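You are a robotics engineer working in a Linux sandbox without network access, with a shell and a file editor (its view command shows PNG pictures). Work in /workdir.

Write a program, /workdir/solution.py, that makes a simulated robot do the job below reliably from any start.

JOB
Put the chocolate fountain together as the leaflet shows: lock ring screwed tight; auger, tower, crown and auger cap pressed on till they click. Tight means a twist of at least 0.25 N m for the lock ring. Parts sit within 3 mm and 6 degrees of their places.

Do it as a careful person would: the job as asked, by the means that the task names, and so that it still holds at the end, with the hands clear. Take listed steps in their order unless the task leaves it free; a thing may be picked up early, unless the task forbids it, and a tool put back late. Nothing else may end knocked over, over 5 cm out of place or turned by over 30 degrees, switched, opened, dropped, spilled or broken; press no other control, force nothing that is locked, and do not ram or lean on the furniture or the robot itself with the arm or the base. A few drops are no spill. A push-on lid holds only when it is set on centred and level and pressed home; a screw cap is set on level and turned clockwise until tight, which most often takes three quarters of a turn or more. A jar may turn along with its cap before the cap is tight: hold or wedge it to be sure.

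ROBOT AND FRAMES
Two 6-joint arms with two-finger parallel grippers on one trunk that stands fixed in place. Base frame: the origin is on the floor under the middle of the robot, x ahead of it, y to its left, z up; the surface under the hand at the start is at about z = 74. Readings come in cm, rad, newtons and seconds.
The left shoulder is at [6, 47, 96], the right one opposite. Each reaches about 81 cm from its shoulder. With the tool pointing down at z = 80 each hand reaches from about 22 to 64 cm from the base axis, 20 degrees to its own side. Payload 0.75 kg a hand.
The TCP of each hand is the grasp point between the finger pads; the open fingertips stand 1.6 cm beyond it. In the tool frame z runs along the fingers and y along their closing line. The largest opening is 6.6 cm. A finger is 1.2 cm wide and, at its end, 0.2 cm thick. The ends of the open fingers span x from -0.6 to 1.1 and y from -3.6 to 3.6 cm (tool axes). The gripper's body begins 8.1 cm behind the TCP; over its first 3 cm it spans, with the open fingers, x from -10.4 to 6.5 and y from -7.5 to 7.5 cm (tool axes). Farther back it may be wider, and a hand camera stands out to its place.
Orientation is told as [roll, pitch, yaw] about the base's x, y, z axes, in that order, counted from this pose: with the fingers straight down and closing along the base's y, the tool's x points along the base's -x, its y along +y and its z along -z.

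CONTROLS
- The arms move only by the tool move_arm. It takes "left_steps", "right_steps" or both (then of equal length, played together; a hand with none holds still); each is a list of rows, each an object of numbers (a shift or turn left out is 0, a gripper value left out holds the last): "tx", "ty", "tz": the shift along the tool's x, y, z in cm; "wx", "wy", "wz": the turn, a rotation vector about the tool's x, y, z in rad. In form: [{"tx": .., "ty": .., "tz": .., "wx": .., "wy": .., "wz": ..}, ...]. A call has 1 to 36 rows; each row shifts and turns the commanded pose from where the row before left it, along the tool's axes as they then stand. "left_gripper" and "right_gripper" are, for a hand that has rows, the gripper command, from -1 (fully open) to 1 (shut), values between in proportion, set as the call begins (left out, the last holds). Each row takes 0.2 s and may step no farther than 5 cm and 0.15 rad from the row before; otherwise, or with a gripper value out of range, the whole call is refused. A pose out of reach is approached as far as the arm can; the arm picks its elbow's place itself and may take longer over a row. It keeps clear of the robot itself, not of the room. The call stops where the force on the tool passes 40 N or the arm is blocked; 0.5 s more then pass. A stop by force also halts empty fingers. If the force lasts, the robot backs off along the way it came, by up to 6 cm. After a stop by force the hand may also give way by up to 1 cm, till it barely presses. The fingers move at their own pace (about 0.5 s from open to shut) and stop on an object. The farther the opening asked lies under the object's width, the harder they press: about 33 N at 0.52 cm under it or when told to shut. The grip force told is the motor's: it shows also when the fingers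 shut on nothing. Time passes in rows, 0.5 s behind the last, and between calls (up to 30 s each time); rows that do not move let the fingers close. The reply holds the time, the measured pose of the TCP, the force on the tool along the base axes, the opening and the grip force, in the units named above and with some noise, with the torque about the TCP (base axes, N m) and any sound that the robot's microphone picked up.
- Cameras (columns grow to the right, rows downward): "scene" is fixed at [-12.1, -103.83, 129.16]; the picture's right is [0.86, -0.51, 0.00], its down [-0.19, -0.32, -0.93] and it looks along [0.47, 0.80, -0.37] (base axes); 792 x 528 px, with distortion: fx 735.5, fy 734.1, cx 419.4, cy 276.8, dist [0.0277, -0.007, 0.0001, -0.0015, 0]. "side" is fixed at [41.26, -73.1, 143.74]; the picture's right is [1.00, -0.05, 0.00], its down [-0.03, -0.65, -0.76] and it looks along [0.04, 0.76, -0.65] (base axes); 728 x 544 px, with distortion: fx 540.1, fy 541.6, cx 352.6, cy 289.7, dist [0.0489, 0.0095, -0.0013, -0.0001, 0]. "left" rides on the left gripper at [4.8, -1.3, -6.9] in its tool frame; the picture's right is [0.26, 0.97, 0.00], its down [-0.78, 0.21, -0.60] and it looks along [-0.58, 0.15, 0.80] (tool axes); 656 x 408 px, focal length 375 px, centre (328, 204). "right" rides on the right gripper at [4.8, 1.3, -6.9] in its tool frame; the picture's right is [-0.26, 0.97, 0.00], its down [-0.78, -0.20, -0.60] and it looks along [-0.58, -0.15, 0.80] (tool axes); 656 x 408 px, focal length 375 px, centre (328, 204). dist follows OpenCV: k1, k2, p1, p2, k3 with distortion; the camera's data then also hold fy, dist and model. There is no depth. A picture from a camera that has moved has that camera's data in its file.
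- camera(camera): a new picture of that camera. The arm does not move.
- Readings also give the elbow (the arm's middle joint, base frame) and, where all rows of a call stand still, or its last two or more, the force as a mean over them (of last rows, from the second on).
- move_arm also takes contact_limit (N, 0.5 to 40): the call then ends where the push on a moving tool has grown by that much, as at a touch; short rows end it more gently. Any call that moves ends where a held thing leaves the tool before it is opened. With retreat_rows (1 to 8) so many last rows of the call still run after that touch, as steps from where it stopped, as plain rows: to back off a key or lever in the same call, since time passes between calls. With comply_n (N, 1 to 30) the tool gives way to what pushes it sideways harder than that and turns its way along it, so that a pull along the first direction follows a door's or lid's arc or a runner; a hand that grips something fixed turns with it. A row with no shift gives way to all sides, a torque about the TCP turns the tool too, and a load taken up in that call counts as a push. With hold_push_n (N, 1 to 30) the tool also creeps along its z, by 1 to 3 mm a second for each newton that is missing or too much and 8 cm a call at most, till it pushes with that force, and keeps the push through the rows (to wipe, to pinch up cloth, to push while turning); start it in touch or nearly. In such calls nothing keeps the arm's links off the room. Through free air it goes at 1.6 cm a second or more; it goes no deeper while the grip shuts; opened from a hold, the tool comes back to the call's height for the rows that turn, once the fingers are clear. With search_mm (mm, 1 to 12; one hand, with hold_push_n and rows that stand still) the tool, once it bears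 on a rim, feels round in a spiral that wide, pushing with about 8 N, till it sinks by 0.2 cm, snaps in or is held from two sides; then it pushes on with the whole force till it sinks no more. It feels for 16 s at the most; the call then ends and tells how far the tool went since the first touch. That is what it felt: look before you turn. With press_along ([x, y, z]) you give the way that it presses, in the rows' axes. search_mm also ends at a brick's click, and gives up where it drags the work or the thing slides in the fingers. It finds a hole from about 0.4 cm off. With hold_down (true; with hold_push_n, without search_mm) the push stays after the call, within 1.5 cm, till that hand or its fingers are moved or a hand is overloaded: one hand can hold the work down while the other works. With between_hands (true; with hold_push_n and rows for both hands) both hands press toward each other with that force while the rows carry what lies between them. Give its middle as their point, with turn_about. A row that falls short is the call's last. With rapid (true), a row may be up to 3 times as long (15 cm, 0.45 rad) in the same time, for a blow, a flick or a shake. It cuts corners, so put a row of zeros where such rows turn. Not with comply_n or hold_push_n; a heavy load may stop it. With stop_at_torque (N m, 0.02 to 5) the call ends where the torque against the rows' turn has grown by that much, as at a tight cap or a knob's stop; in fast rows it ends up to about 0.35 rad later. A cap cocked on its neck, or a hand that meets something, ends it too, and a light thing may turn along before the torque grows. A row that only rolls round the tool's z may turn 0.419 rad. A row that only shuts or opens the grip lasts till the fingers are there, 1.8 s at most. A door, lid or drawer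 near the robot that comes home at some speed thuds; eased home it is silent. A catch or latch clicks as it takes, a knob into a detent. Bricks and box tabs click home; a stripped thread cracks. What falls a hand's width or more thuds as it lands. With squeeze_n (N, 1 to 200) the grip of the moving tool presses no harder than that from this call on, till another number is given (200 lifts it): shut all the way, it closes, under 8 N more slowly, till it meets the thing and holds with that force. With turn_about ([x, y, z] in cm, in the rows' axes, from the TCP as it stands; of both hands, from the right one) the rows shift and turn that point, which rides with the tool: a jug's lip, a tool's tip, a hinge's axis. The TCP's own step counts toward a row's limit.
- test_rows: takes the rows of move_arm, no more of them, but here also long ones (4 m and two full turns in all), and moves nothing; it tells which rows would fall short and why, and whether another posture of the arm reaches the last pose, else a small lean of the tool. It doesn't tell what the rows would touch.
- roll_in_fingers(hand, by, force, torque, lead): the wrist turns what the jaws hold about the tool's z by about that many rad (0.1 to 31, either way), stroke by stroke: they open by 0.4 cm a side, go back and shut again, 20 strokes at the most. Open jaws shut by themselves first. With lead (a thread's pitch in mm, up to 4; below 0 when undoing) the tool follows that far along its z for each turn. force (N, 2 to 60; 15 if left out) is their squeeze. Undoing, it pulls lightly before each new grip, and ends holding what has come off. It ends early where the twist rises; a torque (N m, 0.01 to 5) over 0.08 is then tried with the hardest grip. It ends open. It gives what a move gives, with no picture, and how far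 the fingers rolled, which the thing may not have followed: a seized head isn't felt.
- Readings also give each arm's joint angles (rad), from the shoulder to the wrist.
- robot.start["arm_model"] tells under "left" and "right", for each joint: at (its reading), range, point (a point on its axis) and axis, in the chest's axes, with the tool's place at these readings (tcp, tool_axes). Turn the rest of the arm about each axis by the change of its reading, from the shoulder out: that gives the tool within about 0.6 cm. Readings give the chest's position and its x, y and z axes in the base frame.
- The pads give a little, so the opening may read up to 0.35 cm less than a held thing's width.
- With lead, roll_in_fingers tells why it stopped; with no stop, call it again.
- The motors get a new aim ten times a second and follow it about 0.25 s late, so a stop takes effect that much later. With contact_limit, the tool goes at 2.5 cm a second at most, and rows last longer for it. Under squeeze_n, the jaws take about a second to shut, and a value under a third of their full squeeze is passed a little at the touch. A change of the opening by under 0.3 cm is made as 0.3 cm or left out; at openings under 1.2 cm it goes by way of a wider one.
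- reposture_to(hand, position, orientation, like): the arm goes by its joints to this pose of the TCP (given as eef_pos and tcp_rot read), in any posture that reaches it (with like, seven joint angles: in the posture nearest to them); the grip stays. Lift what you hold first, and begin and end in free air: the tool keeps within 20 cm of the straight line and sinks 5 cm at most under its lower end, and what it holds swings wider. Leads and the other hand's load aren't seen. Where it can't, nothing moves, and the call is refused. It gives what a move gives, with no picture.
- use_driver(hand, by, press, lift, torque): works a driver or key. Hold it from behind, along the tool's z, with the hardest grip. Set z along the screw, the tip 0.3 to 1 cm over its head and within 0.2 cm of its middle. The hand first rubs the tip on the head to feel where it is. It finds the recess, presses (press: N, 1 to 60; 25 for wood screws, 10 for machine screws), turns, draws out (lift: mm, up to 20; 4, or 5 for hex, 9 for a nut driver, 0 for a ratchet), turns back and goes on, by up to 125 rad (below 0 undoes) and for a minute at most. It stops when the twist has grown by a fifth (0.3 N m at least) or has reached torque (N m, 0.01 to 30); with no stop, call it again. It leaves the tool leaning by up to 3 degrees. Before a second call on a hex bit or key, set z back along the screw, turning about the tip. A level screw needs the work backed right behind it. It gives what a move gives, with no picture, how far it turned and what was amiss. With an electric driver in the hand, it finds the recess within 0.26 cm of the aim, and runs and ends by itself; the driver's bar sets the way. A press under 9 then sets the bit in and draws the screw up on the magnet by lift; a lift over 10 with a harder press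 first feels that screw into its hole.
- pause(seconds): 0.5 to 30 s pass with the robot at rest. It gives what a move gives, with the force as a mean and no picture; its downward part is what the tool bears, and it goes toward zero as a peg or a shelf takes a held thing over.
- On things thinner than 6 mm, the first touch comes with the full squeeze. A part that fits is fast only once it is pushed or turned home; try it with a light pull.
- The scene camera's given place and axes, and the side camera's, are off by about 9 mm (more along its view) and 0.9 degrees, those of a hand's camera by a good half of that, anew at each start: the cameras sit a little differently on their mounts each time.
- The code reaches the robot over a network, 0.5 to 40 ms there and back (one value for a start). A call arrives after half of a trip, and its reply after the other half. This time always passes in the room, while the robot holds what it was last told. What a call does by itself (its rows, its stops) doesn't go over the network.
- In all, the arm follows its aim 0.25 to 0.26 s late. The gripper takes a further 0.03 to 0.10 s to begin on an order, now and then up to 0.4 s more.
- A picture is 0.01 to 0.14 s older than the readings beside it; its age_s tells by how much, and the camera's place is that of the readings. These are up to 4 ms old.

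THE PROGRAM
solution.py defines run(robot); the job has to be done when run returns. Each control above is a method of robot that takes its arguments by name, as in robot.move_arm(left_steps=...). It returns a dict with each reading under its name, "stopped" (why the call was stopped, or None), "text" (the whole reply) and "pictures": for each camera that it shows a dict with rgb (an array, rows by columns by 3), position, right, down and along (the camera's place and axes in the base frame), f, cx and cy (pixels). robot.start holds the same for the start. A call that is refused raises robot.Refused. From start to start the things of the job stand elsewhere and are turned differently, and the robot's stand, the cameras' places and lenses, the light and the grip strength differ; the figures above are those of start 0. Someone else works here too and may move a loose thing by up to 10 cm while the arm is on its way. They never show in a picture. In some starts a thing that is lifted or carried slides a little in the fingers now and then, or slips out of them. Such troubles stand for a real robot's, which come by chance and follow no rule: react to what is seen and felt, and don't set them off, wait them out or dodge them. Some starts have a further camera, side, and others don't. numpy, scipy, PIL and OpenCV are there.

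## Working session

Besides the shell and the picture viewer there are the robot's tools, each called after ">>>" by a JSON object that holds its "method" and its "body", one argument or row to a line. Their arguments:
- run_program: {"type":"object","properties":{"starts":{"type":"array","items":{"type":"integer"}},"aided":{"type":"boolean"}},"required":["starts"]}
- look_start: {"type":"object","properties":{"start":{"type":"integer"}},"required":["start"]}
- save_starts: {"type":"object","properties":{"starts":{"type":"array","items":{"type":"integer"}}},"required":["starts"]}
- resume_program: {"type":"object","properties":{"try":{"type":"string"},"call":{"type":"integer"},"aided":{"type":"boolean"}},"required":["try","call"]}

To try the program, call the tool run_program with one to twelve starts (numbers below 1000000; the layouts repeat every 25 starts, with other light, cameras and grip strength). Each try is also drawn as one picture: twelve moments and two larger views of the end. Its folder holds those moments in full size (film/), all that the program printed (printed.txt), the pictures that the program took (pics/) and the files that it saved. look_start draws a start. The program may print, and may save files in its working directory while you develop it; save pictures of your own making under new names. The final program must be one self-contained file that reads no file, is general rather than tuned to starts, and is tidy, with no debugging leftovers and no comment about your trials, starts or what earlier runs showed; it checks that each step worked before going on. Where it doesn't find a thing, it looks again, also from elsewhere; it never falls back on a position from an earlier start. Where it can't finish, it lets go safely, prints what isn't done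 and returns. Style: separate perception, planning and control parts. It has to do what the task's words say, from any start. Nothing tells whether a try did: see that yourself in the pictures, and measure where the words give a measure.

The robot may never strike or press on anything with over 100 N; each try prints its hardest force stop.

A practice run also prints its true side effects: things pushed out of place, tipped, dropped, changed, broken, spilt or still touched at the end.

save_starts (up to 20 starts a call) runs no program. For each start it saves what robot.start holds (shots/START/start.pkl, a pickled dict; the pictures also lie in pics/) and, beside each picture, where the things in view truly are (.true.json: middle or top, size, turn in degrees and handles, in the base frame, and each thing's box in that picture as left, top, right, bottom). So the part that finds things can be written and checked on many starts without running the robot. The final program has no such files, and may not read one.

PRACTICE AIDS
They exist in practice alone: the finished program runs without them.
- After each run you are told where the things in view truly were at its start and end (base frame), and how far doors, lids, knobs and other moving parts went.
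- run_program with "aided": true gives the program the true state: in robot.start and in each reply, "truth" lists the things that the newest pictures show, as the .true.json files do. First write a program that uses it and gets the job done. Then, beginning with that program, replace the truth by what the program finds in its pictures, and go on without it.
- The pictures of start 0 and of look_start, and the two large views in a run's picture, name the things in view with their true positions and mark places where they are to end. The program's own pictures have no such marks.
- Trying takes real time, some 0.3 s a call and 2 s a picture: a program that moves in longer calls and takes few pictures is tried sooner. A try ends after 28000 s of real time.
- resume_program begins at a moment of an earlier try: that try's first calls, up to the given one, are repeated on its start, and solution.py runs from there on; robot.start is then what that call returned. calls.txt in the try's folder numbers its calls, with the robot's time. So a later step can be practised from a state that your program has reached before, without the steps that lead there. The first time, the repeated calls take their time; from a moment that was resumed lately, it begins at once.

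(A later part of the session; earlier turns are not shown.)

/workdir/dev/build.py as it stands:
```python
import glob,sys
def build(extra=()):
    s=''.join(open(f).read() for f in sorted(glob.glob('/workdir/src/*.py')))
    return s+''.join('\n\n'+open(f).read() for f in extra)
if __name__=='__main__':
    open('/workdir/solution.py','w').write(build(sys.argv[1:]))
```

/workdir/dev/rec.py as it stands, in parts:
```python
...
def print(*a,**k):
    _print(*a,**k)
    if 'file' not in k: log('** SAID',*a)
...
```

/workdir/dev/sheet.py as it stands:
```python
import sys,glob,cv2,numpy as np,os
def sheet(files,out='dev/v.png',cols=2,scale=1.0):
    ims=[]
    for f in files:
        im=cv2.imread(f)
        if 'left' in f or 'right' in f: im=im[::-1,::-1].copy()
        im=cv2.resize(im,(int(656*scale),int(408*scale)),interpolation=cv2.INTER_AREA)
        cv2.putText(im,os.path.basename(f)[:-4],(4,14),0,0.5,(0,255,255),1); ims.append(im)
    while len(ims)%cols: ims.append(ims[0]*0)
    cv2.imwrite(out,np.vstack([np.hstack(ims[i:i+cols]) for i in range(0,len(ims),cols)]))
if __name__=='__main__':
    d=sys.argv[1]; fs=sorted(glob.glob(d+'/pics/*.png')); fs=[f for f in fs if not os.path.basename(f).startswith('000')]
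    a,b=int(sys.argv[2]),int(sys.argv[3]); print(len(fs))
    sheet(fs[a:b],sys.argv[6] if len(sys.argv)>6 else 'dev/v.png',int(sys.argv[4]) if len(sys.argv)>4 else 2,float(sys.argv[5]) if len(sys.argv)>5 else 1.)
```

View /tmp/ends.png

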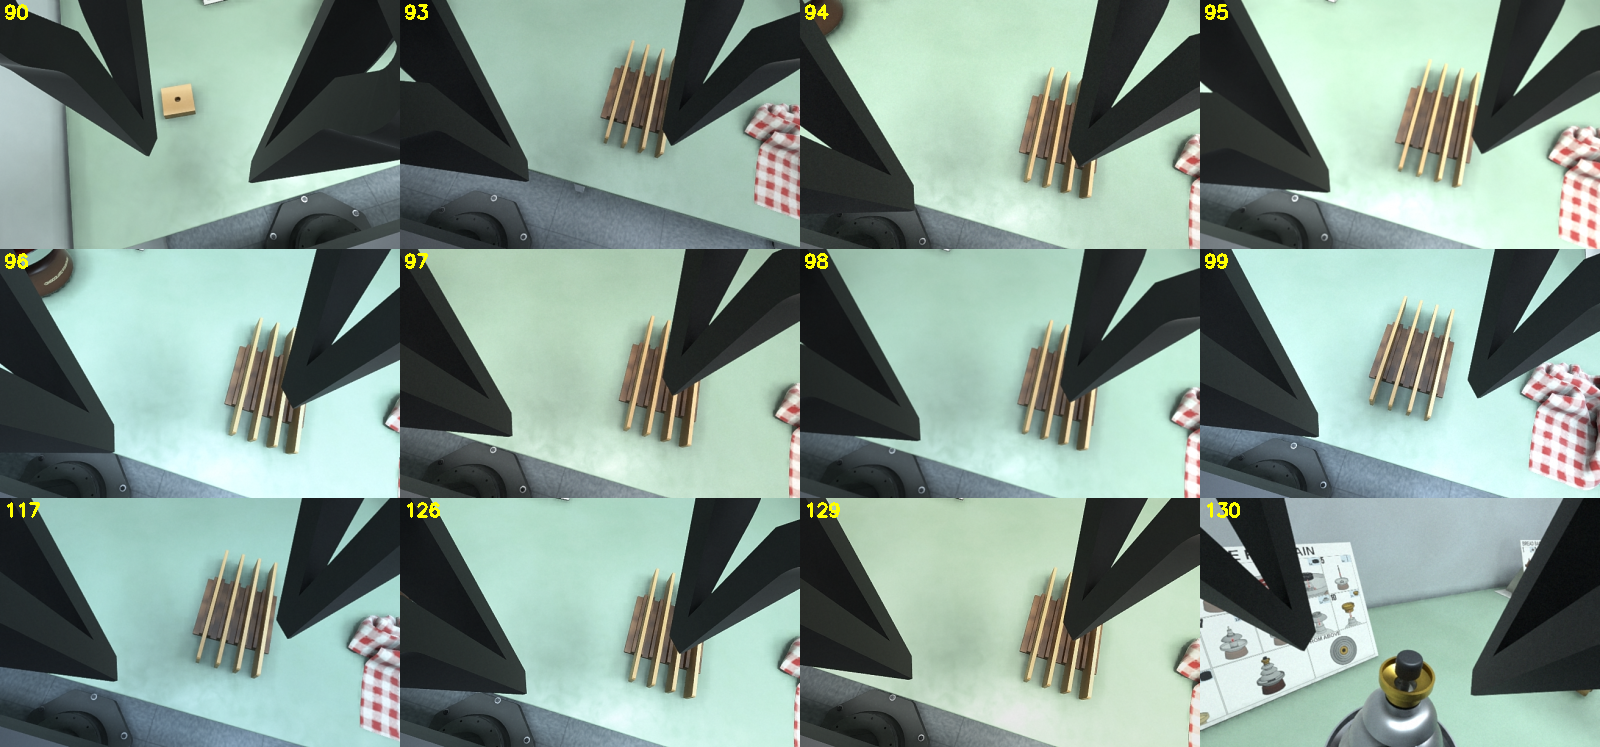

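```bash
cd /workdir; python - <<'E'
import glob,cv2,numpy as np,json
ims=[]
for s in (90,93,94,95,96,97,98,99,117,126,129,130):
    fs=sorted(glob.glob(f'/workdir/runs/069_start{s}/pics/*.png'),key=lambda f:int(f.split('/')[-1].split('_')[0]))
    im=cv2.imread(fs[-2])[::-1,::-1].copy(); im=cv2.resize(im,(400,249),interpolation=cv2.INTER_AREA)
    cv2.putText(im,str(s),(4,18),0,0.6,(0,255,255),2); ims.append(im)
cv2.imwrite('/tmp/ends2.png',np.vstack([np.hstack(ims[i:i+4]) for i in (0,4,8)]))
cv2.imwrite('/tmp/films2.png',np.vstack([cv2.imread(f'/workdir/runs/069_start{s}/film.png')[:600] for s in (97,130)]))
E
```

```text
(no output)
```

View /tmp/ends2.png

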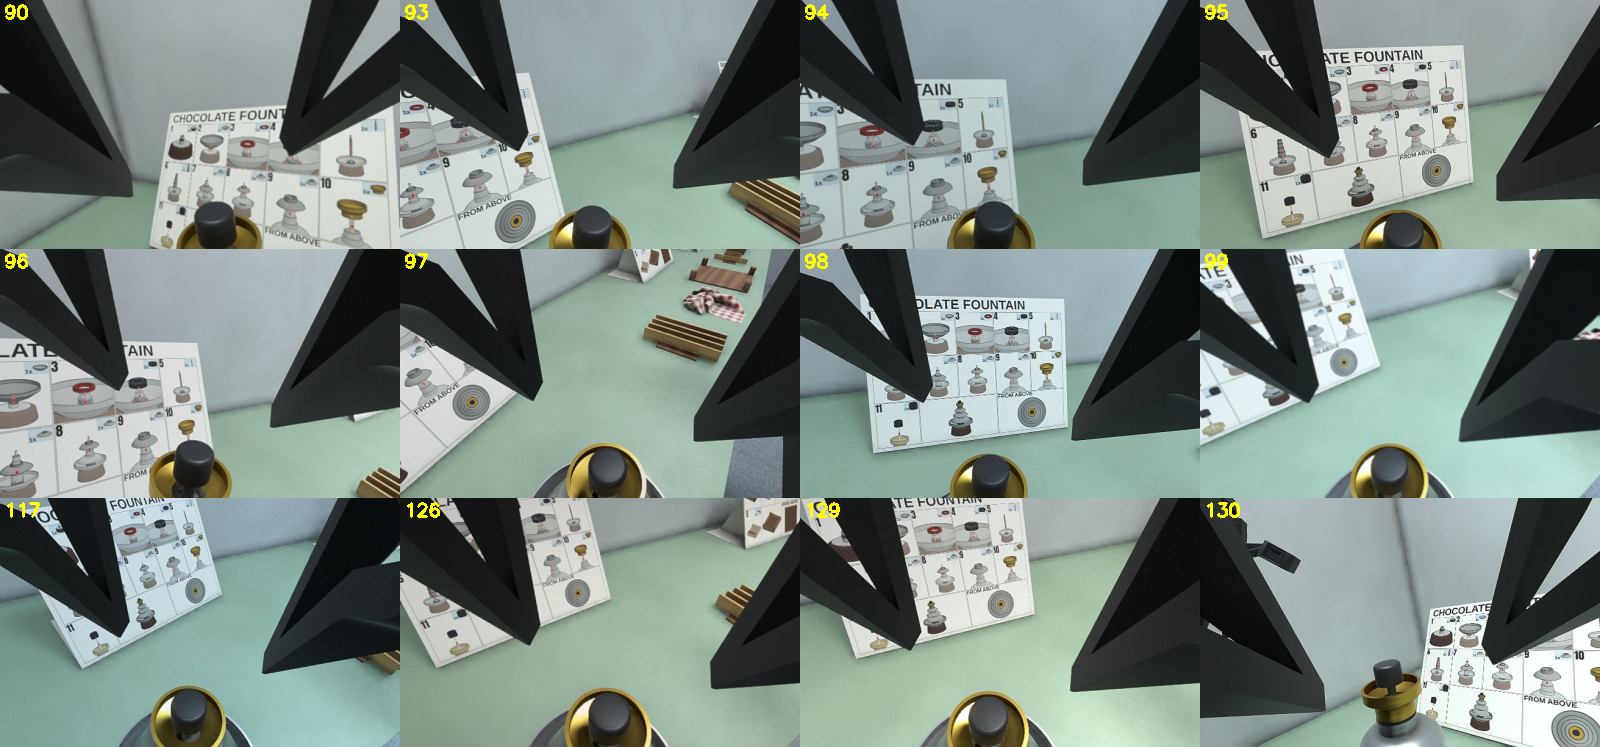

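View /tmp/films2.png

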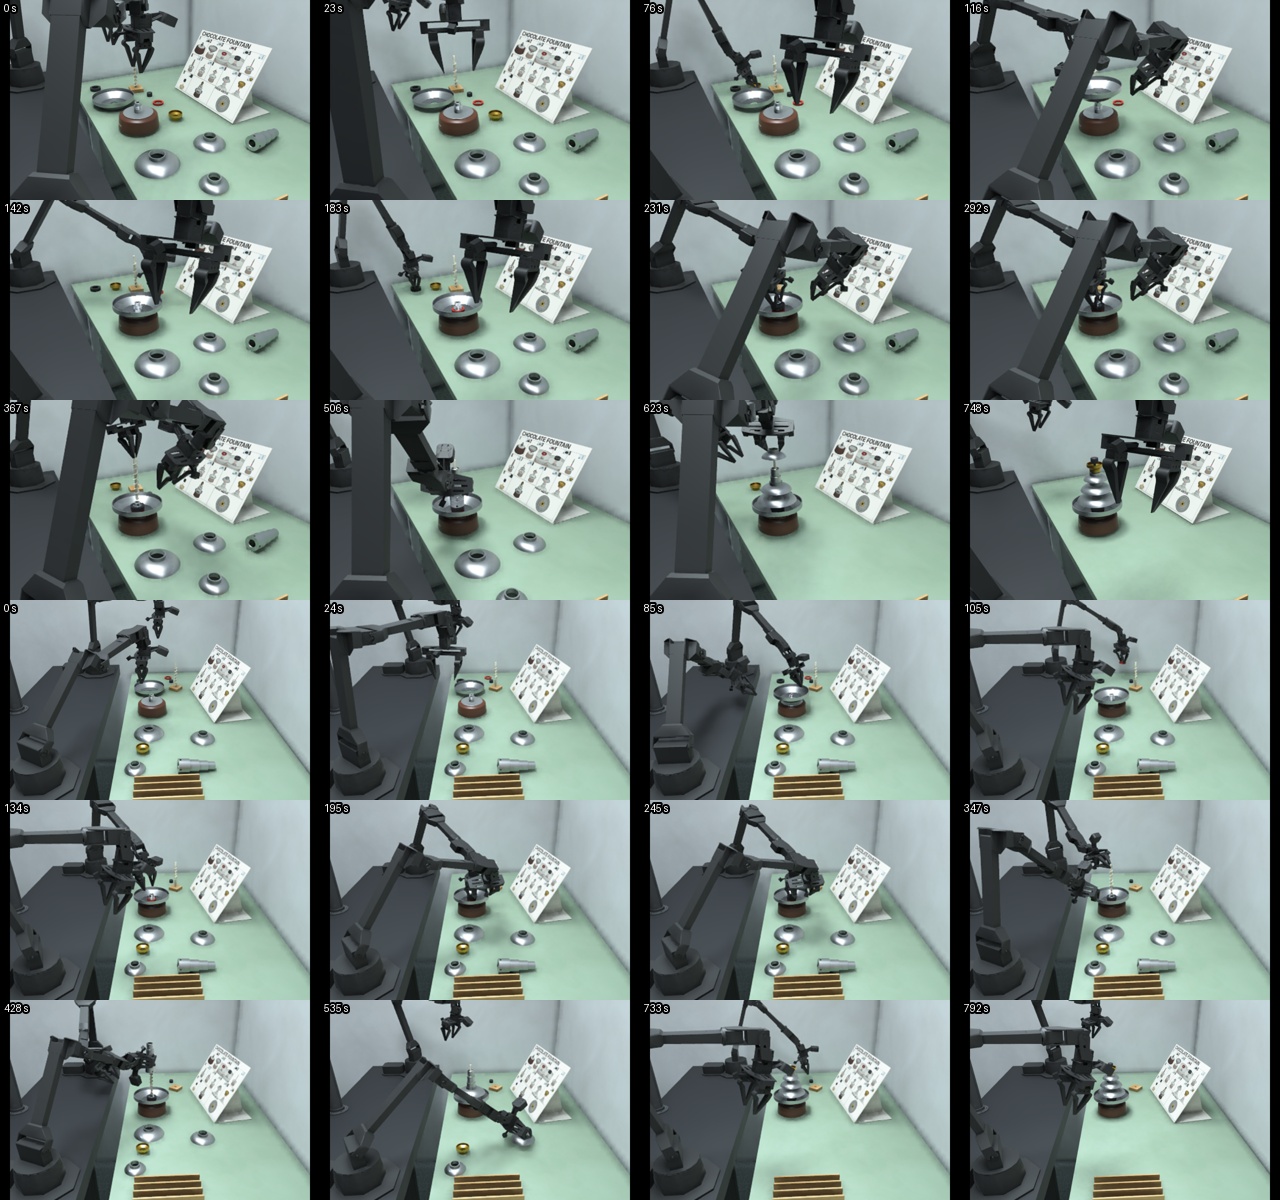

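```bash
cd /workdir; python - <<'E'
import glob,sys,os
sys.path.insert(0,'dev')
from sheet import sheet
fs=sorted(glob.glob('runs/069_start130/pics/*.png'),key=lambda f:int(os.path.basename(f).split('_')[0]))
n=[int(os.path.basename(f).split('_')[0]) for f in fs]; h=[f.split('_')[-1] for f in fs]
out=[]
for i in range(4,len(fs)-2):
    if n[i+2]==n[i]+2 and h[i]==h[i+1]==h[i+2]:
        print(n[i],h[i]); out+=[fs[i-1],fs[i],fs[i+3]]
sheet(out,'/tmp/r130.png',3,0.65)
E
```

```text
333 right.png
444 right.png
523 right.png
545 right.png
```

View /tmp/r130.png

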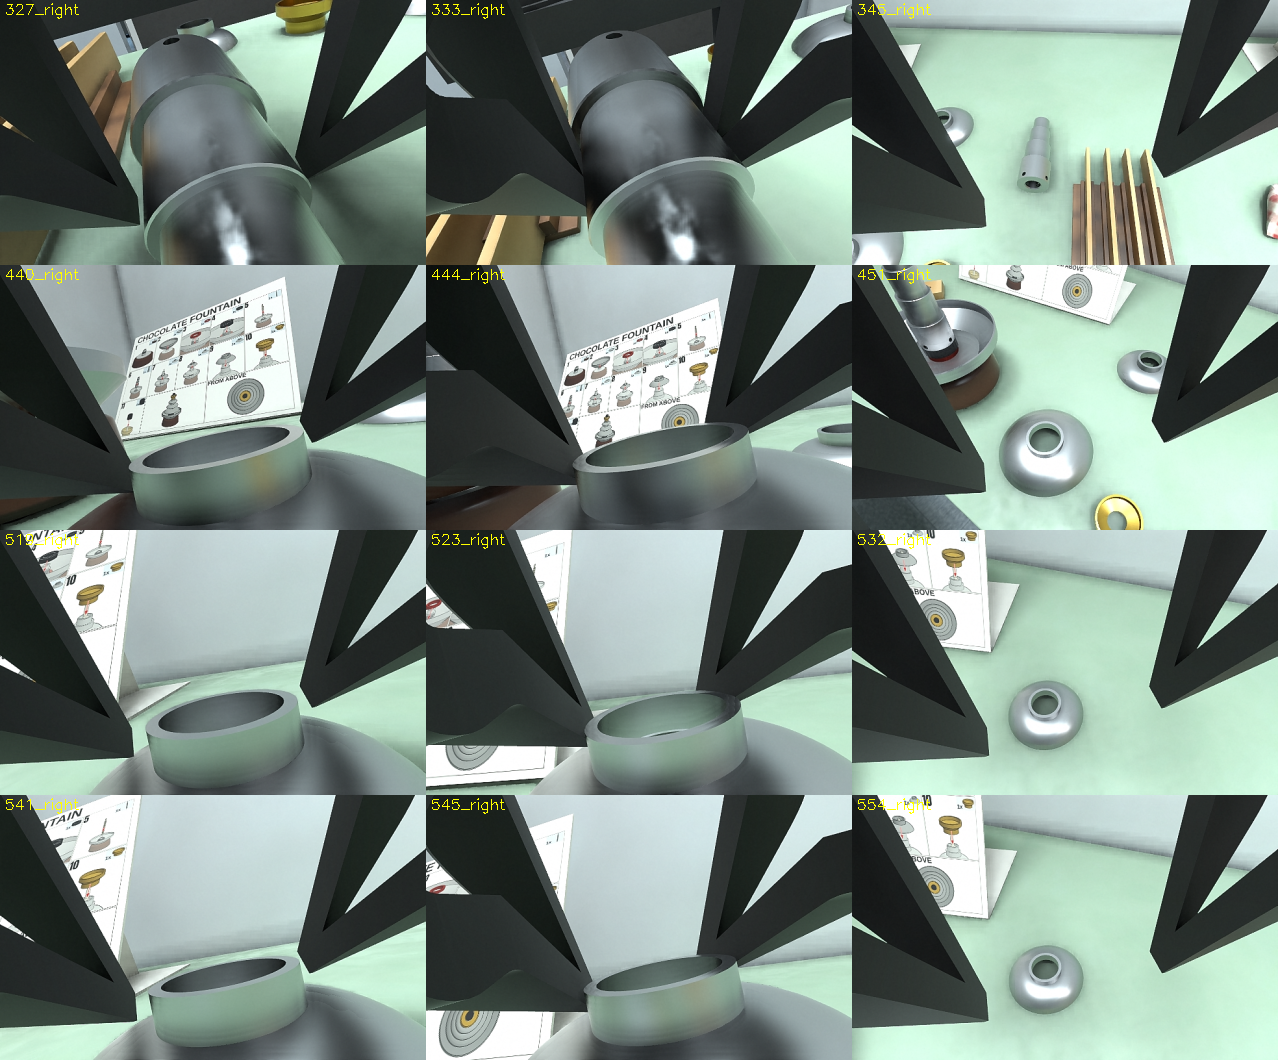

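```bash
cd /workdir; grep -n "^class \|^def \|    def " src/2_perception.py | sed -n 1,140p | tr '\n' ';' | cut -c1-5000; echo; sed -n '/    def track/,/    def adopt/p' src/2_perception.py | head -90
```

```text
6:def pixels(points):;11:def pixel_jacobian(points, pivot):;18:def lookup(image, uv):;25:def blur(image, sigma):;29:class Image:;34:    def __init__(self, rgb):;48:    def _colours(self, rgb):;64:    def edge_score(self, uv, normals):;71:    def nearest_edges(self, uv, normals, width):;89:class Fit:;98:    def evidence(self):;102:    def softened(self):;111:def fit_edges(trace, start, spread):;116:    def sample(pose):;126:    def search(found):;164:def fit_part(shape, trace, start, spread):;179:def measure_mount(hand, shots):;181:    def trace(tool):;201:class Model:;211:    def __init__(self, chains):;223:    def reset(self, name, covariance):;228:    def padded(self, name, covariance):;234:    def loosen(self, name, covariance):;237:    def moved_to(self, joints):;250:    def _errors(self, hand):;255:    def arm(self, hand, q):;261:    def tool(self, hand):;264:    def camera(self, hand):;267:    def postures(self, hand, pose):;273:    def miss(self, hand, q, rider, goal):;279:    def levers(self, hand, q, point):;285:    def reach(self, hand, q, rider, goal, roll=None):;305:    def line(self, hand, q, rider, goal, pace):;307:        def pose(q):;320:    def _frame_of(self, parent):;323:    def local(self, name):;326:    def pose(self, name):;329:    def place(self, name, parent, pose, covariance):;334:    def held(self, hand):;337:    def _twists(self, name):;339:        def about(origin, axes):;354:    def sight(self, hand, name):;361:    def _mismatch(self, hand, name, fit):;365:    def _surprise(self, hand, name, fit, disturbance):;371:    def _update(self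, hand, name, fit):;381:    def absorb(self, hand, name, fit, disturbance=0.0):;396:class Terrain:;402:    def __init__(self):;410:    def carve(self, camera, bare):;419:    def clear_around(self, points, reach=3, height=0):;424:    def distance(self, points):;436:class View:;444:def spread_of(shift, turn):;448:def spacing_for(name, pose):;460:def resting_poses(name, toppled):;472:class Scene:;477:    def __init__(self, chains):;481:    def trusted(self):;485:    def robot_solids(self, hand, width):;491:    def unblocked(self, view):;505:    def tracer(self, view, name, free):;514:        def trace(pose):;530:    def outlook(self, hand, q, widths, names):;543:    def disturbance(self, name):;553:    def upsets(self, hand, name):;564:    def about_grip(local, spread):;570:    def coloured(self, view, name, pose, free, unseen=1.0):;579:    def track(self, view, name, free):;602:    def reconsider(self, view, name, trace, fit):;616:    def uncovered(self, view, name, free):;625:    def patches(self, view, name, free, rests):;652:    def candidates(self, view, name, free, rests):;665:    def spot(self, view, name, free, toppled=False):;681:    def search_base(self, view):;695:    def search_fountain(self, view, name, heights):;720:    def ignorance(name, pose):;725:    def adopt(self, view, name, pose, fit):;732:    def move_block_along(self, name):;737:    def study(self, view, names=None):;753:    def search(self, views, name, toppled=False):;770:    def take_stock(self, views):;792:    def lose(self, name):;797:    def fix(self, name, pose):;802:    def carve(self, view):;

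    def track(self, view, name, free):
        """Fits a part where it is expected. Tells whether it is there, or None if too little of it shows."""
        model = self.model
        pose, slopes = model.sight(view.hand, name)
        trace, disturbance = self.tracer(view, name, free), self.upsets(view.hand, name)
        if len(next(trace(pose))[1]) < 24:
            return None
        fits = [fit_part(SHAPES[name], trace, pose, slopes @ (model.covariance + share * disturbance) @ slopes.T)
                for share in (0.02, 1)]
        fits = [fit for fit in fits if fit and fit.count >= 24]
        if not fits:
            return None
        fit = fits[-1] if fits[-1].quality > fits[0].quality + 0.08 else fits[0]
        if name in TUMBLERS and name in self.fallen and model.parents[name] is None and norm(pose[:3, 3]) < 40:
            fit = self.reconsider(view, name, trace, fit)
        covered = self.coloured(view, name, fit.pose, free)[0]
        if fit.quality < (self.GOOD if covered > 0.5 else self.SURE):
            if covered < 0.2 and fit.quality < 0.4 and model.parents[name] is None and name != "auger":
                self.doubtful.add(name)
            return False if fit.count >= 40 or covered < 0.2 else None
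        model.absorb(view.hand, name, fit, disturbance)
        return True

    def reconsider(self, view, name, trace, fit):
        """Tries the other ways in which a fallen part may lie, since they look much alike. Gives the best fit."""
        shape, camera, now = SHAPES[name], self.model.camera(view.hand), self.model.pose(name)
        turn, best = np.kron(np.eye(2), camera[:3, :3].T), (fit.evidence + 3, None, fit)
        for rest in resting_poses(name, True):
            pose = shifted(rest, apply(camera @ fit.pose, shape.middle) * [1, 1, 0])
            spread = turn @ spread_of(0.4, (0.02, 0.02, 0.15)) @ turn.T
            rival = pose[:3, 2] @ now[:3, 2] < 0.95 and fit_part(shape, trace, inverse(camera) @ pose, spread)
            if rival and rival.quality > max(self.SURE, fit.quality - 0.1) and rival.evidence > best[0]:
                best = rival.evidence, pose, rival
        if best[2] is not fit:
            self.model.place(name, None, best[1], self.ignorance(name, best[1]))
        return best[2]

    def uncovered(self, view, name, free):
        """Those of some pixels that no other known part covers."""
        into_camera, known = inverse(self.model.camera(view.hand)), np.zeros(PICTURE, np.uint8)
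        for other in set(self.trusted()) - {name}:
            rim = apply(into_camera @ self.model.pose(other), SHAPES[other].hull)
            if rim[:, 2].min() > 1:
                cv2.fillConvexPoly(known, cv2.convexHull(np.round(pixels(rim)).astype(np.int32)), 1)
        return free & (known == 0)

    def patches(self, view, name, free, rests):
        """Where a part, resting in one of some ways, would fill a patch of its colour, as (score, pose)."""
        shape, colours, camera = SHAPES[name], view.image.colours, self.model.camera(view.hand)
        step = 0.4 if shape.size < 3.2 else 0.6
        spots = np.mgrid[24:85:step, -62:64:step, 0:1].reshape(3, -1).T
        spots = spots[np.linalg.norm(spots[:, :2] - camera[:2, 3], axis=1) < 1.5 * (camera[2, 3] - TABLE) + 5]
        free = self.uncovered(view, name, free)
        tinted = cv2.dilate(np.uint8(colours[shape.colour] & free), np.ones((7, 7), np.uint8)) > 0
        ground = colours["table"] | colours["glare"]
        moves, directions = np.float32(spots @ camera[:3, :3]), np.float32(circles([(1, 0)], 16)[:, :2])
        for rest in rests:
            inside, hull = (np.float32(apply(inverse(camera) @ rest, points)) for points in (shape.inside, shape.hull))
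            likely = np.flatnonzero(lookup(tinted, pixels(inside[::27] + moves[:, None])).any(1))
            few = pixels(inside[::7] + moves[likely, None])
            likely = likely[(lookup(tinted, few).mean(1) > 0.3) & (lookup(colours["table"], few).mean(1) < 0.6)]
            rim = np.float32(pixels(hull + moves[likely, None]))
            rim = np.take_along_axis(rim, (rim @ directions.T).argmax(1)[..., None], 1)
            seen = lookup(free, rim + 4 * directions)
            bare = (seen & lookup(ground, rim + 4 * directions)).sum(1) / (seen.sum(1) + 0.3 * (~seen).sum(1))
            sharp = (seen & lookup(view.image.busy, rim)).sum(1) / (seen.sum(1) + 0.1)
            likely, outlined = likely[bare > 0.5], (bare * (0.3 + 0.7 * sharp))[bare > 0.5]
            uv = pixels(inside + moves[likely, None])
            seen = lookup(free, uv)
            filled = (seen & ~lookup(colours["table"], uv)).sum(1) / (seen.sum(1) + 0.2 * (~seen).sum(1))
            score = filled * outlined * (lookup(colours[shape.colour], uv).sum(1) > 0.25 * seen.sum(1))
            yield from ((score[i], shifted(rest, spots[likely[i]])) for i in np.flatnonzero(score > 0.35))

    def candidates(self, view, name, free, rests):
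        """The best of those poses: at each of several places, a few for each lean of the axis."""
        shape, best = SHAPES[name], []
        for score, pose in sorted(self.patches(view, name, free, rests), key=lambda item: -item[0]):
            rivals = [other for _, other in best
                      if norm(apply(pose - other, shape.middle)) < 2 * shape.size and abs(pose - other)[2, 2] < 0.1]
            if len(rivals) < 4 and all(norm(apply(pose - other, shape.middle)) > 1.2 or pose[:3, 2] @ other[:3, 2] < 0.9
                                       for other in rivals):
                best.append((score, pose))
            if len(best) == 16:
                break
        return best + [(score, pose @ shape.end_for_end) for score, pose in best if name == "auger"]

    def spot(self, view, name, free, toppled=False):
        """A part's best fit anywhere on the table in a picture: (merit, resting pose, fit) or None."""
        camera, standing_auger = self.model.camera(view.hand), name == "auger" and not toppled
        turn = np.kron(np.eye(2), camera[:3, :3].T)
```

```bash
cd /workdir/dev; python build.py rec.py; cat replay.py | head -60
```

```text
"""replay.py RUN: replays a run's own program offline and stores the model before each study"""
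import sys,pickle,copy,io,glob,os,cv2,numpy as np
run=sys.argv[1]; src=open(f'/workdir/runs/{run}/solution.py').read()
G={'OFFLINE':1,'sys':type('S',(),{'stdout':io.StringIO()}),'__name__':'sol'}
import types; mod=types.ModuleType('sol'); mod.__dict__.update(G); sys.modules['sol']=mod; G=mod.__dict__
exec(compile(src,'sol','exec'),G)
import tools
SN=[]
def before(s,view,names=None):
    m=s.model; SN.append(dict(p=R.p,hand=view.hand,names=names,joints=view.joints,widths=view.widths,doubtful=set(s.doubtful),model=copy.deepcopy({k:getattr(m,k) for k in ('mounts','state','covariance','parents','anchors','joints')})))
G['wrap'](G['Scene'],'study',before=before)
R=tools.Replay(run)
try: G['run'](R)
except R.End: pass
pickle.dump(SN,open(f'/workdir/runs/{run}/models.pkl','wb')); print(len(SN),'studies, last P',R.p, G['sys'].stdout.getvalue()[-200:])
```

>>> {"method": "run_program", "body": {
  "starts": [130],
  "aided": true
}}

```text
start 130: the program ran to its end; ended at 1078 s after 1058 calls; force stops 0; side effects: cf small on the floor; picture: runs/075_start130/film.png
truly, at the start (base frame, cm): fountain base middle [38.4, 12.4, 79.0], turned 105.0 degrees; fountain basin middle [36.8, 37.6, 76.0], turned 99.0 degrees; sealing ring middle [48.9, 58.2, 74.4], turned 177.0 degrees; large tier middle [37.0, -8.2, 75.8], turned 97.0 degrees; medium tier middle [60.1, -13.7, 75.5], turned -48.0 degrees; small tier middle [32.1, -31.9, 75.3], turned -102.0 degrees; lock ring middle [31.0, 53.0, 74.7], turned -132.0 degrees; auger middle [52.5, 39.9, 82.8], turned 53.0 degrees; fountain tower middle [54.5, -33.7, 76.2], turned 3.0 degrees; fountain crown middle [34.7, -21.5, 75.3], turned -105.0 degrees; auger cap middle [50.6, 51.1, 74.9], turned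 17.0 degrees; auger block middle [52.5, 39.9, 74.9], turned -127.0 degrees; fountain leaflet middle [73.9, 20.8, 87.3], turned -81.0 degrees
truly, at the end (base frame, cm): fountain base middle [38.4, 12.4, 79.0], turned 105.0 degrees; fountain basin middle [38.4, 12.5, 82.2], turned 62.0 degrees; sealing ring middle [38.5, 12.4, 81.0], turned 128.0 degrees; large tier middle [38.4, 12.5, 86.5], turned 17.0 degrees; medium tier middle [38.5, 12.4, 90.2], turned -16.0 degrees; small tier middle [-45.5, -34.4, 1.3], turned 152.0 degrees; lock ring middle [38.4, 12.4, 82.1], turned 160.0 degrees; auger middle [38.4, 12.4, 90.9], turned 22.0 degrees; fountain tower middle [38.4, 12.4, 89.6], turned -123.0 degrees; fountain crown middle [34.7, -21.5, 75.3], turned -105.0 degrees; auger cap middle [50.6, 51.1, 74.9], turned 17.0 degrees; basket slat middle [43.5, -40.7, 76.4], turned 0.0 degrees; basket slat middle [43.5, -43.9, 76.4], turned 0.0 degrees; basket slat middle [43.5, -47.1, 76.4], turned 0.0 degrees; basket slat middle [43.5, -50.3, 76.4], turned 0.0 degrees; slat block middle [43.5, -45.5, 74.9], turned -90.0 degrees
large tier: the large tier is not seen between the fingers
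medium tier: the medium tier is not seen between the fingers
small tier: the small tier has slipped out of the fingers
small tier: the small tier is nowhere to be seen
small tier: the small tier is nowhere to be seen
small tier: the small tier is nowhere to be seen
small tier: the small tier is nowhere to be seen
small tier: the small tier is nowhere to be seen
small tier: the small tier is nowhere to be seen
small tier: the small tier is nowhere to be seen
small tier: the small tier is nowhere to be seen
small tier: the small tier is nowhere to be seen
small tier: the small tier is nowhere to be seen
small tier: the small tier is nowhere to be seen
small tier: the small tier is nowhere to be seen
small tier: the small tier is nowhere to be seen
Not put on: small tier, crown, auger cap
```

```bash
cd /workdir; cp dev/final_v12.py solution.py; grep -n "NOT \|SAID" runs/075_start130/log.txt | cut -c1-200 | head -60
```

```text
78:medium tier:0.44/41 NOT ['medium tier']
206:medium tier:0.43/42 tower:0.87/156 NOT ['medium tier']
695:  #372 P156 r base:0.74/35 basin:0.76/41 large tier:0.92/199 medium tier:0.96/26 tower:0.28/46 auger:0.32/25 NOT ['tower']
697:  #374 P157 r base:0.79/33 basin:0.82/50 large tier:0.80/259 tower:0.26/43 NOT ['tower']
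707:  #381 P159 r large tier:0.50/229 NOT ['large tier']
708:  #382 P160 r large tier:0.50/239 NOT ['large tier']
709:  #383 P161 r large tier:0.50/238 NOT ['large tier']
714:** SAID large tier: the large tier is not seen between the fingers
813:  #455 P193 r medium tier:0.54/261 NOT ['medium tier']
814:  #456 P194 r medium tier:0.53/252 NOT ['medium tier']
815:  #457 P195 r medium tier:0.54/254 NOT ['medium tier']
820:** SAID medium tier: the medium tier is not seen between the fingers
931:** SAID small tier: the small tier has slipped out of the fingers
974:  #575 P244 r basin:0.68/103 large tier:0.85/27 medium tier:0.67/76 tower:0.47/89 crown:0.75/133 NOT ['tower']
981:** SAID small tier: the small tier is nowhere to be seen
1021:  #618 P264 r basin:0.71/103 large tier:0.85/27 medium tier:0.70/74 tower:0.44/90 crown:0.71/133 NOT ['tower']
1028:** SAID small tier: the small tier is nowhere to be seen
1068:  #661 P284 r basin:0.73/103 large tier:0.85/27 medium tier:0.70/76 tower:0.51/91 crown:0.76/133 NOT ['tower']
1074:  #667 P287 r crown:0.53/107 NOT ['crown']
1075:** SAID small tier: the small tier is nowhere to be seen
1115:  #704 P304 r basin:0.75/102 large tier:0.85/27 medium tier:0.72/76 tower:0.49/89 crown:0.74/133 NOT ['tower']
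1121:  #710 P307 r crown:0.54/106 NOT ['crown']
1122:** SAID small tier: the small tier is nowhere to be seen
1162:  #747 P324 r basin:0.73/102 large tier:0.85/27 medium tier:0.69/75 tower:0.47/89 crown:0.76/133 NOT ['tower']
1168:  #753 P327 r crown:0.55/104 NOT ['crown']
1169:** SAID small tier: the small tier is nowhere to be seen
1209:  #790 P344 r basin:0.73/103 large tier:0.85/27 medium tier:0.68/82 tower:0.49/90 crown:0.75/133 NOT ['tower']
1215:  #796 P347 r crown:0.55/106 NOT ['crown']
1216:** SAID small tier: the small tier is nowhere to be seen
1256:  #833 P364 r basin:0.73/103 large tier:0.85/27 medium tier:0.71/76 tower:0.50/90 crown:0.77/133 NOT ['tower']
1262:  #839 P367 r crown:0.50/106 NOT ['crown']
1263:** SAID small tier: the small tier is nowhere to be seen
1271:  #844 P369 l small tier:0.30/119 NOT ['small tier']
1303:  #876 P384 r basin:0.74/102 large tier:0.85/27 medium tier:0.66/79 tower:0.54/91 crown:0.75/133 NOT ['tower']
1309:  #882 P387 r crown:0.54/108 NOT ['crown']
1310:** SAID small tier: the small tier is nowhere to be seen
1341:  #910 P401 r basin:0.73/103 large tier:0.85/27 medium tier:0.67/78 tower:0.53/91 crown:0.74/133 NOT ['tower']
1348:** SAID small tier: the small tier is nowhere to be seen
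1379:  #944 P418 r basin:0.72/102 large tier:0.85/27 medium tier:0.68/78 tower:0.54/89 crown:0.75/133 NOT ['tower']
1385:  #950 P421 r crown:0.54/106 NOT ['crown']
1386:** SAID small tier: the small tier is nowhere to be seen
1417:  #978 P435 r basin:0.76/102 large tier:0.85/27 medium tier:0.71/79 tower:0.49/91 crown:0.74/133 NOT ['tower']
1423:  #984 P438 r crown:0.54/110 NOT ['crown']
1424:** SAID small tier: the small tier is nowhere to be seen
1455:  #1012 P452 r basin:0.75/102 large tier:0.85/27 medium tier:0.73/77 tower:0.50/90 crown:0.74/133 NOT ['tower']
1462:** SAID small tier: the small tier is nowhere to be seen
1493:  #1046 P469 r basin:0.76/102 large tier:0.85/27 medium tier:0.70/81 tower:0.47/90 crown:0.73/133 NOT ['tower']
1499:  #1052 P472 r crown:0.52/106 NOT ['crown']
1500:** SAID small tier: the small tier is nowhere to be seen
1503:** SAID Not put on: small tier, crown, auger cap
```

```bash
cd /workdir; sed -n 893,945p runs/075_start130/log.txt | cut -c1-210; sed -n 1,200p src/2_perception.py
```

```text
  #511 t=554.4 move r6 (38.90 12.88 91.92) F(-1 0 5) T-0.05 w 3.97 32.9
  #512 P220 r medium tier:0.83/169 tower:0.99/146 
  #513 P221 l basin:0.70/44 (disturbed) medium tier:0.89/99 tower:0.67/57 auger:0.89/36 
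    > medium tier mid(0.09 -0.18 14.71) foot(0.09 -0.16) lean(0.0 -0.5) TRUE(0.0 0.0 14.7) tilt 0 yaw -16.0 baseyaw 105.0
== let_go medium tier base
  #514 t=556.4 move r1 (38.88 12.84 91.83) F(-1 -3 -0) T-0.04 w 6.39 0.0
  #515 t=558.1 move r6 (36.60 8.67 95.42) F(4 8 -2) T-0.01 w 6.39 0.0
  #516 P222 r medium tier:0.97/107 tower:0.74/204 auger:1.00/60 
  #517 P223 l basin:0.67/45 medium tier:0.90/146 tower:0.68/134 auger:0.97/39 
    > medium tier mid(0.13 -0.16 14.69) foot(0.14 -0.15) lean(-0.1 -0.2) TRUE(0.1 0.0 14.7) tilt 0 yaw -16.0 baseyaw 105.0
** FIXED medium tier (0.10 -0.02 0.05 -0.13 -0.37 -0.00)  TRUE(0.1 0.0 14.7) tilt 0 yaw -16.0 baseyaw 105.0 t 558.1
== mount small tier
== take small tier
  #518 t=562.2 repo l0 (26.52 39.63 106.15) F(-6 -0 -4) T0.09 w 6.6 0.1
  #519 t=563.0 move r1 (36.54 8.68 95.38) F(4 8 -2) T-0.02 w 5.67 0.1
  #520 t=564.6 repo r0 (35.19 -2.62 95.70) F(2 7 -1) T-0.05 w 5.67 0.0
  #521 t=566.8 repo r0 (32.49 -26.11 82.80) F(1 2 2) T-0.04 w 5.67 0.1
  #522 t=568.0 repo r0 (31.45 -35.87 80.94) F(2 1 2) T-0.11 w 5.67 0.1
  #523 P224 r base:0.48/31 basin:0.88/67 large tier:0.89/84 medium tier:0.86/76 small tier:0.93/178 tower:0.88/33 crown:0.82/215 
  #524 t=569.5 move r3 (32.05 -33.44 78.66) F(-3 -1 4) T0.04 w 5.67 0.0
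  #525 P225 r base:0.66/29 basin:0.98/59 large tier:0.89/72 medium tier:0.92/76 small tier:0.90/255 tower:0.92/36 crown:0.86/220 
  #526 t=571.0 move r3 (32.44 -31.55 77.12) F(-3 -0 6) T-0.01 w 5.7 0.6
  #527 P226 r basin:0.92/73 large tier:0.91/70 medium tier:0.85/75 small tier:0.89/336 tower:0.94/34 crown:0.83/210 
    settled True (0.00 0.01 -0.03) (0.3 0.2) q (1 28 144 -84 -49 11)
    took right tilt 50 cost 1.6
  #528 t=572.7 move r1 (32.59 -31.50 77.17) F(-2 0 7) T0.05 w 3.22 33.1
== bring small tier
  #529 t=574.3 move r5 (32.68 -31.53 82.00) F(3 -0 -4) T-0.03 w 3.22 33.0
  #530 P227 r (disturbed) small tier:0.60/229 
    LIFTED small tier planned tilt 50 axis (-0.79 0.06 -0.61) plan (-0.77 0.00 -0.64) tilt now 52.6 shift (0.67 -0.11 -0.81)
  #531 t=576.5 repo r0 (29.44 -12.51 85.64) F(-4 -3 3) T0.05 w 3.22 33.1
REFUSED reposture_to it found no way there; nothing moved
REFUSED reposture_to it found no way there; nothing moved
  #532 t=577.8 repo r0 (40.57 -6.04 91.57) F(1 -1 -3) T0.07 w 3.22 33.1
  #533 t=579.0 repo r0 (45.63 -2.49 98.43) F(2 -0 -3) T0.07 w 3.22 32.6
REFUSED reposture_to it found no way there; nothing moved
  #534 t=580.2 repo r0 (44.01 0.84 102.85) F(2 0 -3) T0.06 w 3.16 32.6
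  #535 t=581.5 repo r0 (34.92 5.52 107.50) F(-0 1 -4) T-0.04 w 3.16 33.5
** SAID small tier: the small tier has slipped out of the fingers
== free_hands small tier
  #536 t=582.4 move r1 (34.76 5.60 107.68) F(-1 1 -4) T-0.01 w 5.74 0.1 heard: thud
  #537 t=584.2 move r6 (32.76 1.59 111.74) F(4 9 2) T-0.08 w 5.74 0.0 heard: thud, thud, thud
== mount small tier
== find small tier
  #538 t=586.4 move r1 (32.67 1.59 111.68) F(-2 -2 -2) T-0.07 w 6.6 0.0
  #539 t=588.1 repo r0 (28.76 -6.43 99.47) F(-4 -7 -2) T0.08 w 6.6 0.1
  #540 P228 r base:0.88/34 basin:0.84/191 large tier:0.86/51 medium tier:0.89/116 tower:0.83/53 auger cap:1.00/24 
  #541 t=590.2 repo r0 (28.59 -40.26 105.17) F(4 2 1) T-0.07 w 6.6 0.0
  #542 t=591.8 repo l0 (26.68 14.72 100.60) F(-4 5 -2) T-0.07 w 6.6 0.1
  #543 P229 l basin:0.88/201 large tier:0.98/57 medium tier:0.79/107 tower:0.75/89 crown:0.70/66 auger:0.78/50 
  #544 t=594.0 repo l0 (26.54 39.69 106.17) F(4 -3 2) T0.10 w 6.6 0.0
  #545 t=595.8 repo r0 (28.82 -6.13 90.26) F(-3 -6 -0) T0.08 w 6.6 0.0
  #546 P230 r (disturbed) base:0.84/49 (disturbed) basin:0.86/202 large tier:0.80/79 medium tier:0.94/62 

# ======================================================================================
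# Perception
# ======================================================================================

def pixels(points):
    """Where points in the camera's frame lie in its picture."""
    return points[..., :2] / np.maximum(points[..., 2:], 0.2) * FOCAL + CENTRE


def pixel_jacobian(points, pivot):
    """How those pixels move when the points are shifted, or turned about a pivot."""
    x, y, z = points.T
    shift = FOCAL * np.stack([np.c_[1 / z, 0 * z, -x / z ** 2], np.c_[0 * z, 1 / z, -y / z ** 2]], 1)
    return np.concatenate([shift, np.cross((points - pivot)[:, None], shift)], 2)


def lookup(image, uv):
    """The image's values at pixels; zero outside of it."""
    u, v = np.round(uv[..., 0]).astype(int), np.round(uv[..., 1]).astype(int)
    inside = (u >= 0) & (v >= 0) & (u < PICTURE[1]) & (v < PICTURE[0])
    return image[np.where(inside, v, 0), np.where(inside, u, 0)] * inside


def blur(image, sigma):
    return cv2.GaussianBlur(image, (0, 0), sigma)


class Image:
    """A picture's edges and colours."""

    BINS = 8

    def __init__(self, rgb):
        level = np.log(rgb.astype(np.float32) + 25)
        red, green, blue = np.moveaxis(level, 2, 0)
        self.features = np.dstack([blur(level.mean(2), 0.8), 2 * blur(green - red, 1.1),
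                                   2 * blur(green - blue, 1.1)])
        gx, gy = (cv2.Sobel(blur(self.features, 0.8), -1, *order) / 8 for order in ((1, 0), (0, 1)))
        xx, xy, yy = (gx * gx).sum(2), (gx * gy).sum(2), (gy * gy).sum(2)
        angles = np.arange(self.BINS, dtype=np.float32) * np.float32(np.pi / self.BINS)
        across = np.sqrt([abs(np.cos(a) ** 2 * xx + np.sin(2 * a) * xy + np.sin(a) ** 2 * yy) for a in angles])
        strength = np.maximum(across - np.roll(across, self.BINS // 2, 0), 0)
        self.edges = np.float16(strength / (strength + 0.025))
        self.busy = cv2.dilate(strength.max(0), np.ones((9, 9), np.uint8)) > 0.02
        self.colours = self._colours(rgb)

    def _colours(self, rgb):
        light, over_red, over_blue = np.moveaxis(self.features, 2, 0) / np.array([1, 2, 2])[:, None, None]
        greenness, warmth = over_red + over_blue, over_blue - over_red
        green = (greenness > 0.17) & (abs(warmth) < 0.22) & (light > 4.4)
        if green.sum() < 2000:
            green = light > 4.4
        usual, cast, bright = (np.median(v[green]) if green.any() else 0 for v in (greenness, warmth, light))
        floor = np.where(rgb[..., 1] > 250, 0.07, np.clip(usual - 0.1, 0.11, 0.2))
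        table = (greenness > floor) & (abs(warmth - cast) < 0.1) & (light > bright - 0.95)
        table = cv2.morphologyEx(table.astype(np.uint8), cv2.MORPH_OPEN, np.ones((3, 3), np.uint8)) > 0
        warm = warmth - cast > 0.17
        glare = cv2.morphologyEx(np.uint8(rgb[..., 1] > 250), cv2.MORPH_OPEN, np.ones((11, 11), np.uint8)) > 0
        return {"table": table, "glare": glare, "steel": ~table & ~glare & ~warm & (light > bright - 0.9),
                "black": ~warm & (light < bright - 0.45), "red": warm & (over_red < -0.35),
                "maroon": warm & (over_red < -0.05) & (over_blue < 0.25), "gold": warm & (over_blue > 0.17)}

    def edge_score(self, uv, normals):
        """How well sets of points (last but one axis) lie on edges across their normals."""
        bins = np.round(np.arctan2(normals[:, 1], normals[:, 0]) * self.BINS / np.pi).astype(int) % self.BINS
        u = np.clip(uv[..., 0] + 0.5, 0, PICTURE[1] - 1).astype(int)
        v = np.clip(uv[..., 1] + 0.5, 0, PICTURE[0] - 1).astype(int)
        return self.edges[bins, v, u].mean(-1, dtype=np.float32)

    def nearest_edges(self, uv, normals, width):
        """Offsets along the normals to the likeliest edges, and those edges' strengths."""
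        offsets = np.arange(-np.ceil(1.7 * width) - 2, np.ceil(1.7 * width) + 3)
        profile = 0
        for along in (-1.5, 0, 1.5):
            at = np.float32((uv + along * normals[:, ::-1] * [-1, 1])[:, None] + offsets[:, None] * normals[:, None])
            profile += cv2.remap(self.features, at[..., 0], at[..., 1], cv2.INTER_LINEAR,
                                 borderMode=cv2.BORDER_REPLICATE) / 3
        slope = np.linalg.norm(profile[:, 2:] - profile[:, :-2], axis=2)
        before, peak, after, offsets = slope[:, :-2], slope[:, 1:-1], slope[:, 2:], offsets[2:-2]
        score = (np.minimum(peak, 0.15 + 0.1 * peak) * (peak >= before) * (peak >= after)
                 * np.exp(-0.5 * (offsets / width) ** 2))
        best = np.arange(len(uv)), score.argmax(1)
        fine = 0.5 * (before - after)[best] / ((before - 2 * peak + after)[best] - 1e-9)
        return offsets[best[1]] + np.clip(fine, -0.6, 0.6), peak[best] * (score[best] > 0)


@dataclass
class Fit:
    """A model laid on a picture: its pose in the camera's frame and how well that is known."""
    pose: np.ndarray
    information: np.ndarray
    pull: np.ndarray
    quality: float
    count: int

    @property
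    def evidence(self):
        """Grows with the edge points that are matched, and shrinks with those that are not."""
        return self.count * (self.quality - 0.6)

    def softened(self):
        """The information and the pull, with an allowance for errors that all of the edge points share."""
        ray, depth = unit(self.pose[:3, 3]), norm(self.pose[:3, 3])
        floor = np.diag([0.008] * 3 + [0.002] * 3) ** 2
        floor[:3, :3] += np.outer(ray, ray) * (0.002 * depth) ** 2
        soften = np.linalg.inv(np.eye(6) + self.information @ floor)
        return soften @ self.information, soften @ self.pull


def fit_edges(trace, start, spread):
    """Moves a model from a start pose, within its spread, onto the edges of pictures.

    trace(pose) gives, for each picture, the model's edge points and tangents in the camera's frame.
    """
    def sample(pose):
        found = []
        for image, points, tangents in trace(pose):
            jacobian = pixel_jacobian(points, pose[:3, 3])
            along = np.einsum("nij,nj->ni", jacobian[..., :3], tangents) + 1e-9
            normals = unit(along[:, ::-1] * [1, -1])
            found.append((image, pixels(points), normals, jacobian, np.einsum("ni,nij->nj", normals, jacobian),
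                          np.maximum(1, 0.035 * FOCAL / points[:, 2])))
        return found if sum(len(item[1]) for item in found) >= 16 else None

    def search(found):
        slopes = np.vstack([item[4] for item in found]) @ root
        _, sizes, directions = np.linalg.svd(slopes / np.sqrt(len(slopes)), full_matrices=False)
        step = max(1.8, (np.prod(np.maximum(6 * sizes[:3], 2)) / 12000) ** (1 / 3))
        grid = np.array(list(itertools.product(*(np.arange(-(3 * s // step), 3 * s // step + 1) * step / s
                                                 for s in sizes[:3] + 1e-9))))
        changes = np.float32(grid @ directions[:3] @ root.T)
        score = -0.004 * (grid ** 2).sum(1)
        for image, uv, normals, jacobian, _, _ in found:
            few = slice(None, None, len(uv) // 90 + 1)
            moves = (changes @ np.float32(jacobian[few]).reshape(-1, 6).T).reshape(len(grid), -1, 2)
            score += image.edge_score(np.float32(uv[few]) + moves, normals[few]) * len(uv) / len(slopes)
        return changes[score.argmax()].astype(float)

    root = np.linalg.cholesky(spread + 1e-12 * np.eye(6))
    stiffness, change = np.linalg.inv(root @ root.T), np.zeros(6)
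    for width in (None, 3, 2, 1.5, 1.2):
        pose = nudged(start, change)
        found = sample(pose)
        if found is None:
            return None
        if width is None:
            change = search(found)
            continue
        slopes, slack = (np.concatenate([item[k] for item in found]) for k in (4, 5))
        offsets, strengths = np.hstack([image.nearest_edges(uv, normals, width * np.sqrt(np.median(slack)))
                                        for image, uv, normals, *_ in found])
        trust = np.minimum(strengths / 0.1, 1) * (strengths > 0.03) * min(2, 160 / len(slopes))
        step = np.zeros(6)
        for _ in range(4):
            weights = trust / (1 + ((slopes @ step - offsets) / (0.4 * width * slack)) ** 2)
            information, pull = slopes.T @ (slopes * weights[:, None]), slopes.T @ (weights * offsets)
            step = np.linalg.solve(information + stiffness, pull - stiffness @ change)
        change = change + step
    matched = (abs(slopes @ step - offsets) < slack) & (strengths > 0.04)
    return Fit(nudged(start, change), information, pull - information @ step, matched.mean(), len(slopes))


def fit_part(shape, trace, start, spread):
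    """Like fit_edges, for a part whose turn about its own axis is unknown and of no interest."""
    if len(shape.PHASES) == 1:
        return fit_edges(trace, start, spread)
    spin = np.r_[0, 0, 0, start[:3, 2]]
    fits = [fit_edges(trace, start @ frame(axes=rotation(phase * Z)), spread + 0.3 ** 2 * np.outer(spin, spin))
            for phase in shape.PHASES]
    fit = max(filter(None, fits), key=lambda fit: fit.quality, default=None)
    if fit:
        spin = np.r_[0, 0, 0, fit.pose[:3, 2]]
        forget = np.eye(6) - np.outer(fit.information @ spin, spin) / (spin @ fit.information @ spin + 1e-6)
        fit.information, fit.pull = forget @ fit.information, forget @ fit.pull
    return fit


def measure_mount(hand, shots):
    """The hand camera's pose in the tool's frame, from the fingers in (image, opening) pairs."""
    def trace(tool):
        for image, width in shots:
            points, tangents = [], []
            for side, (a, b) in itertools.product((1, -1), FINGER_EDGES):
                a, b = (end * [1, side, 1] + side * Y * width / 2 for end in (a, b))
                along = np.linspace(0.12, 0.88, 8) if norm(b - a) < 2 else np.linspace(0.04, 0.96, 22)
                points.append(a + along[:, None] * (b - a))
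                tangents.append(np.tile(unit(b - a), (len(along), 1)))
            points, tangents = apply(tool, np.vstack(points)), np.vstack(tangents) @ tool[:3, :3].T
            inside = (abs(pixels(points) - CENTRE) < CENTRE - 4).all(1)
            yield image, points[inside], tangents[inside]

    nominal = inverse(nominal_mount(hand))
    lever = np.block([[np.eye(3), -skew(nominal[:3, 3])], [np.zeros((3, 3)), np.eye(3)]])
    spread = lever @ np.diag([0.4, 0.4, 0.7, 0.007, 0.007, 0.007]) ** 2 @ lever.T
    starts = [shifted(nominal, [0, 0, depth]) for depth in (0, -1, 1, -2, 2)]
    best = max(filter(None, (fit_edges(trace, start, spread) for start in starts)), key=lambda fit: fit.quality)
    return inverse(best.pose)
```

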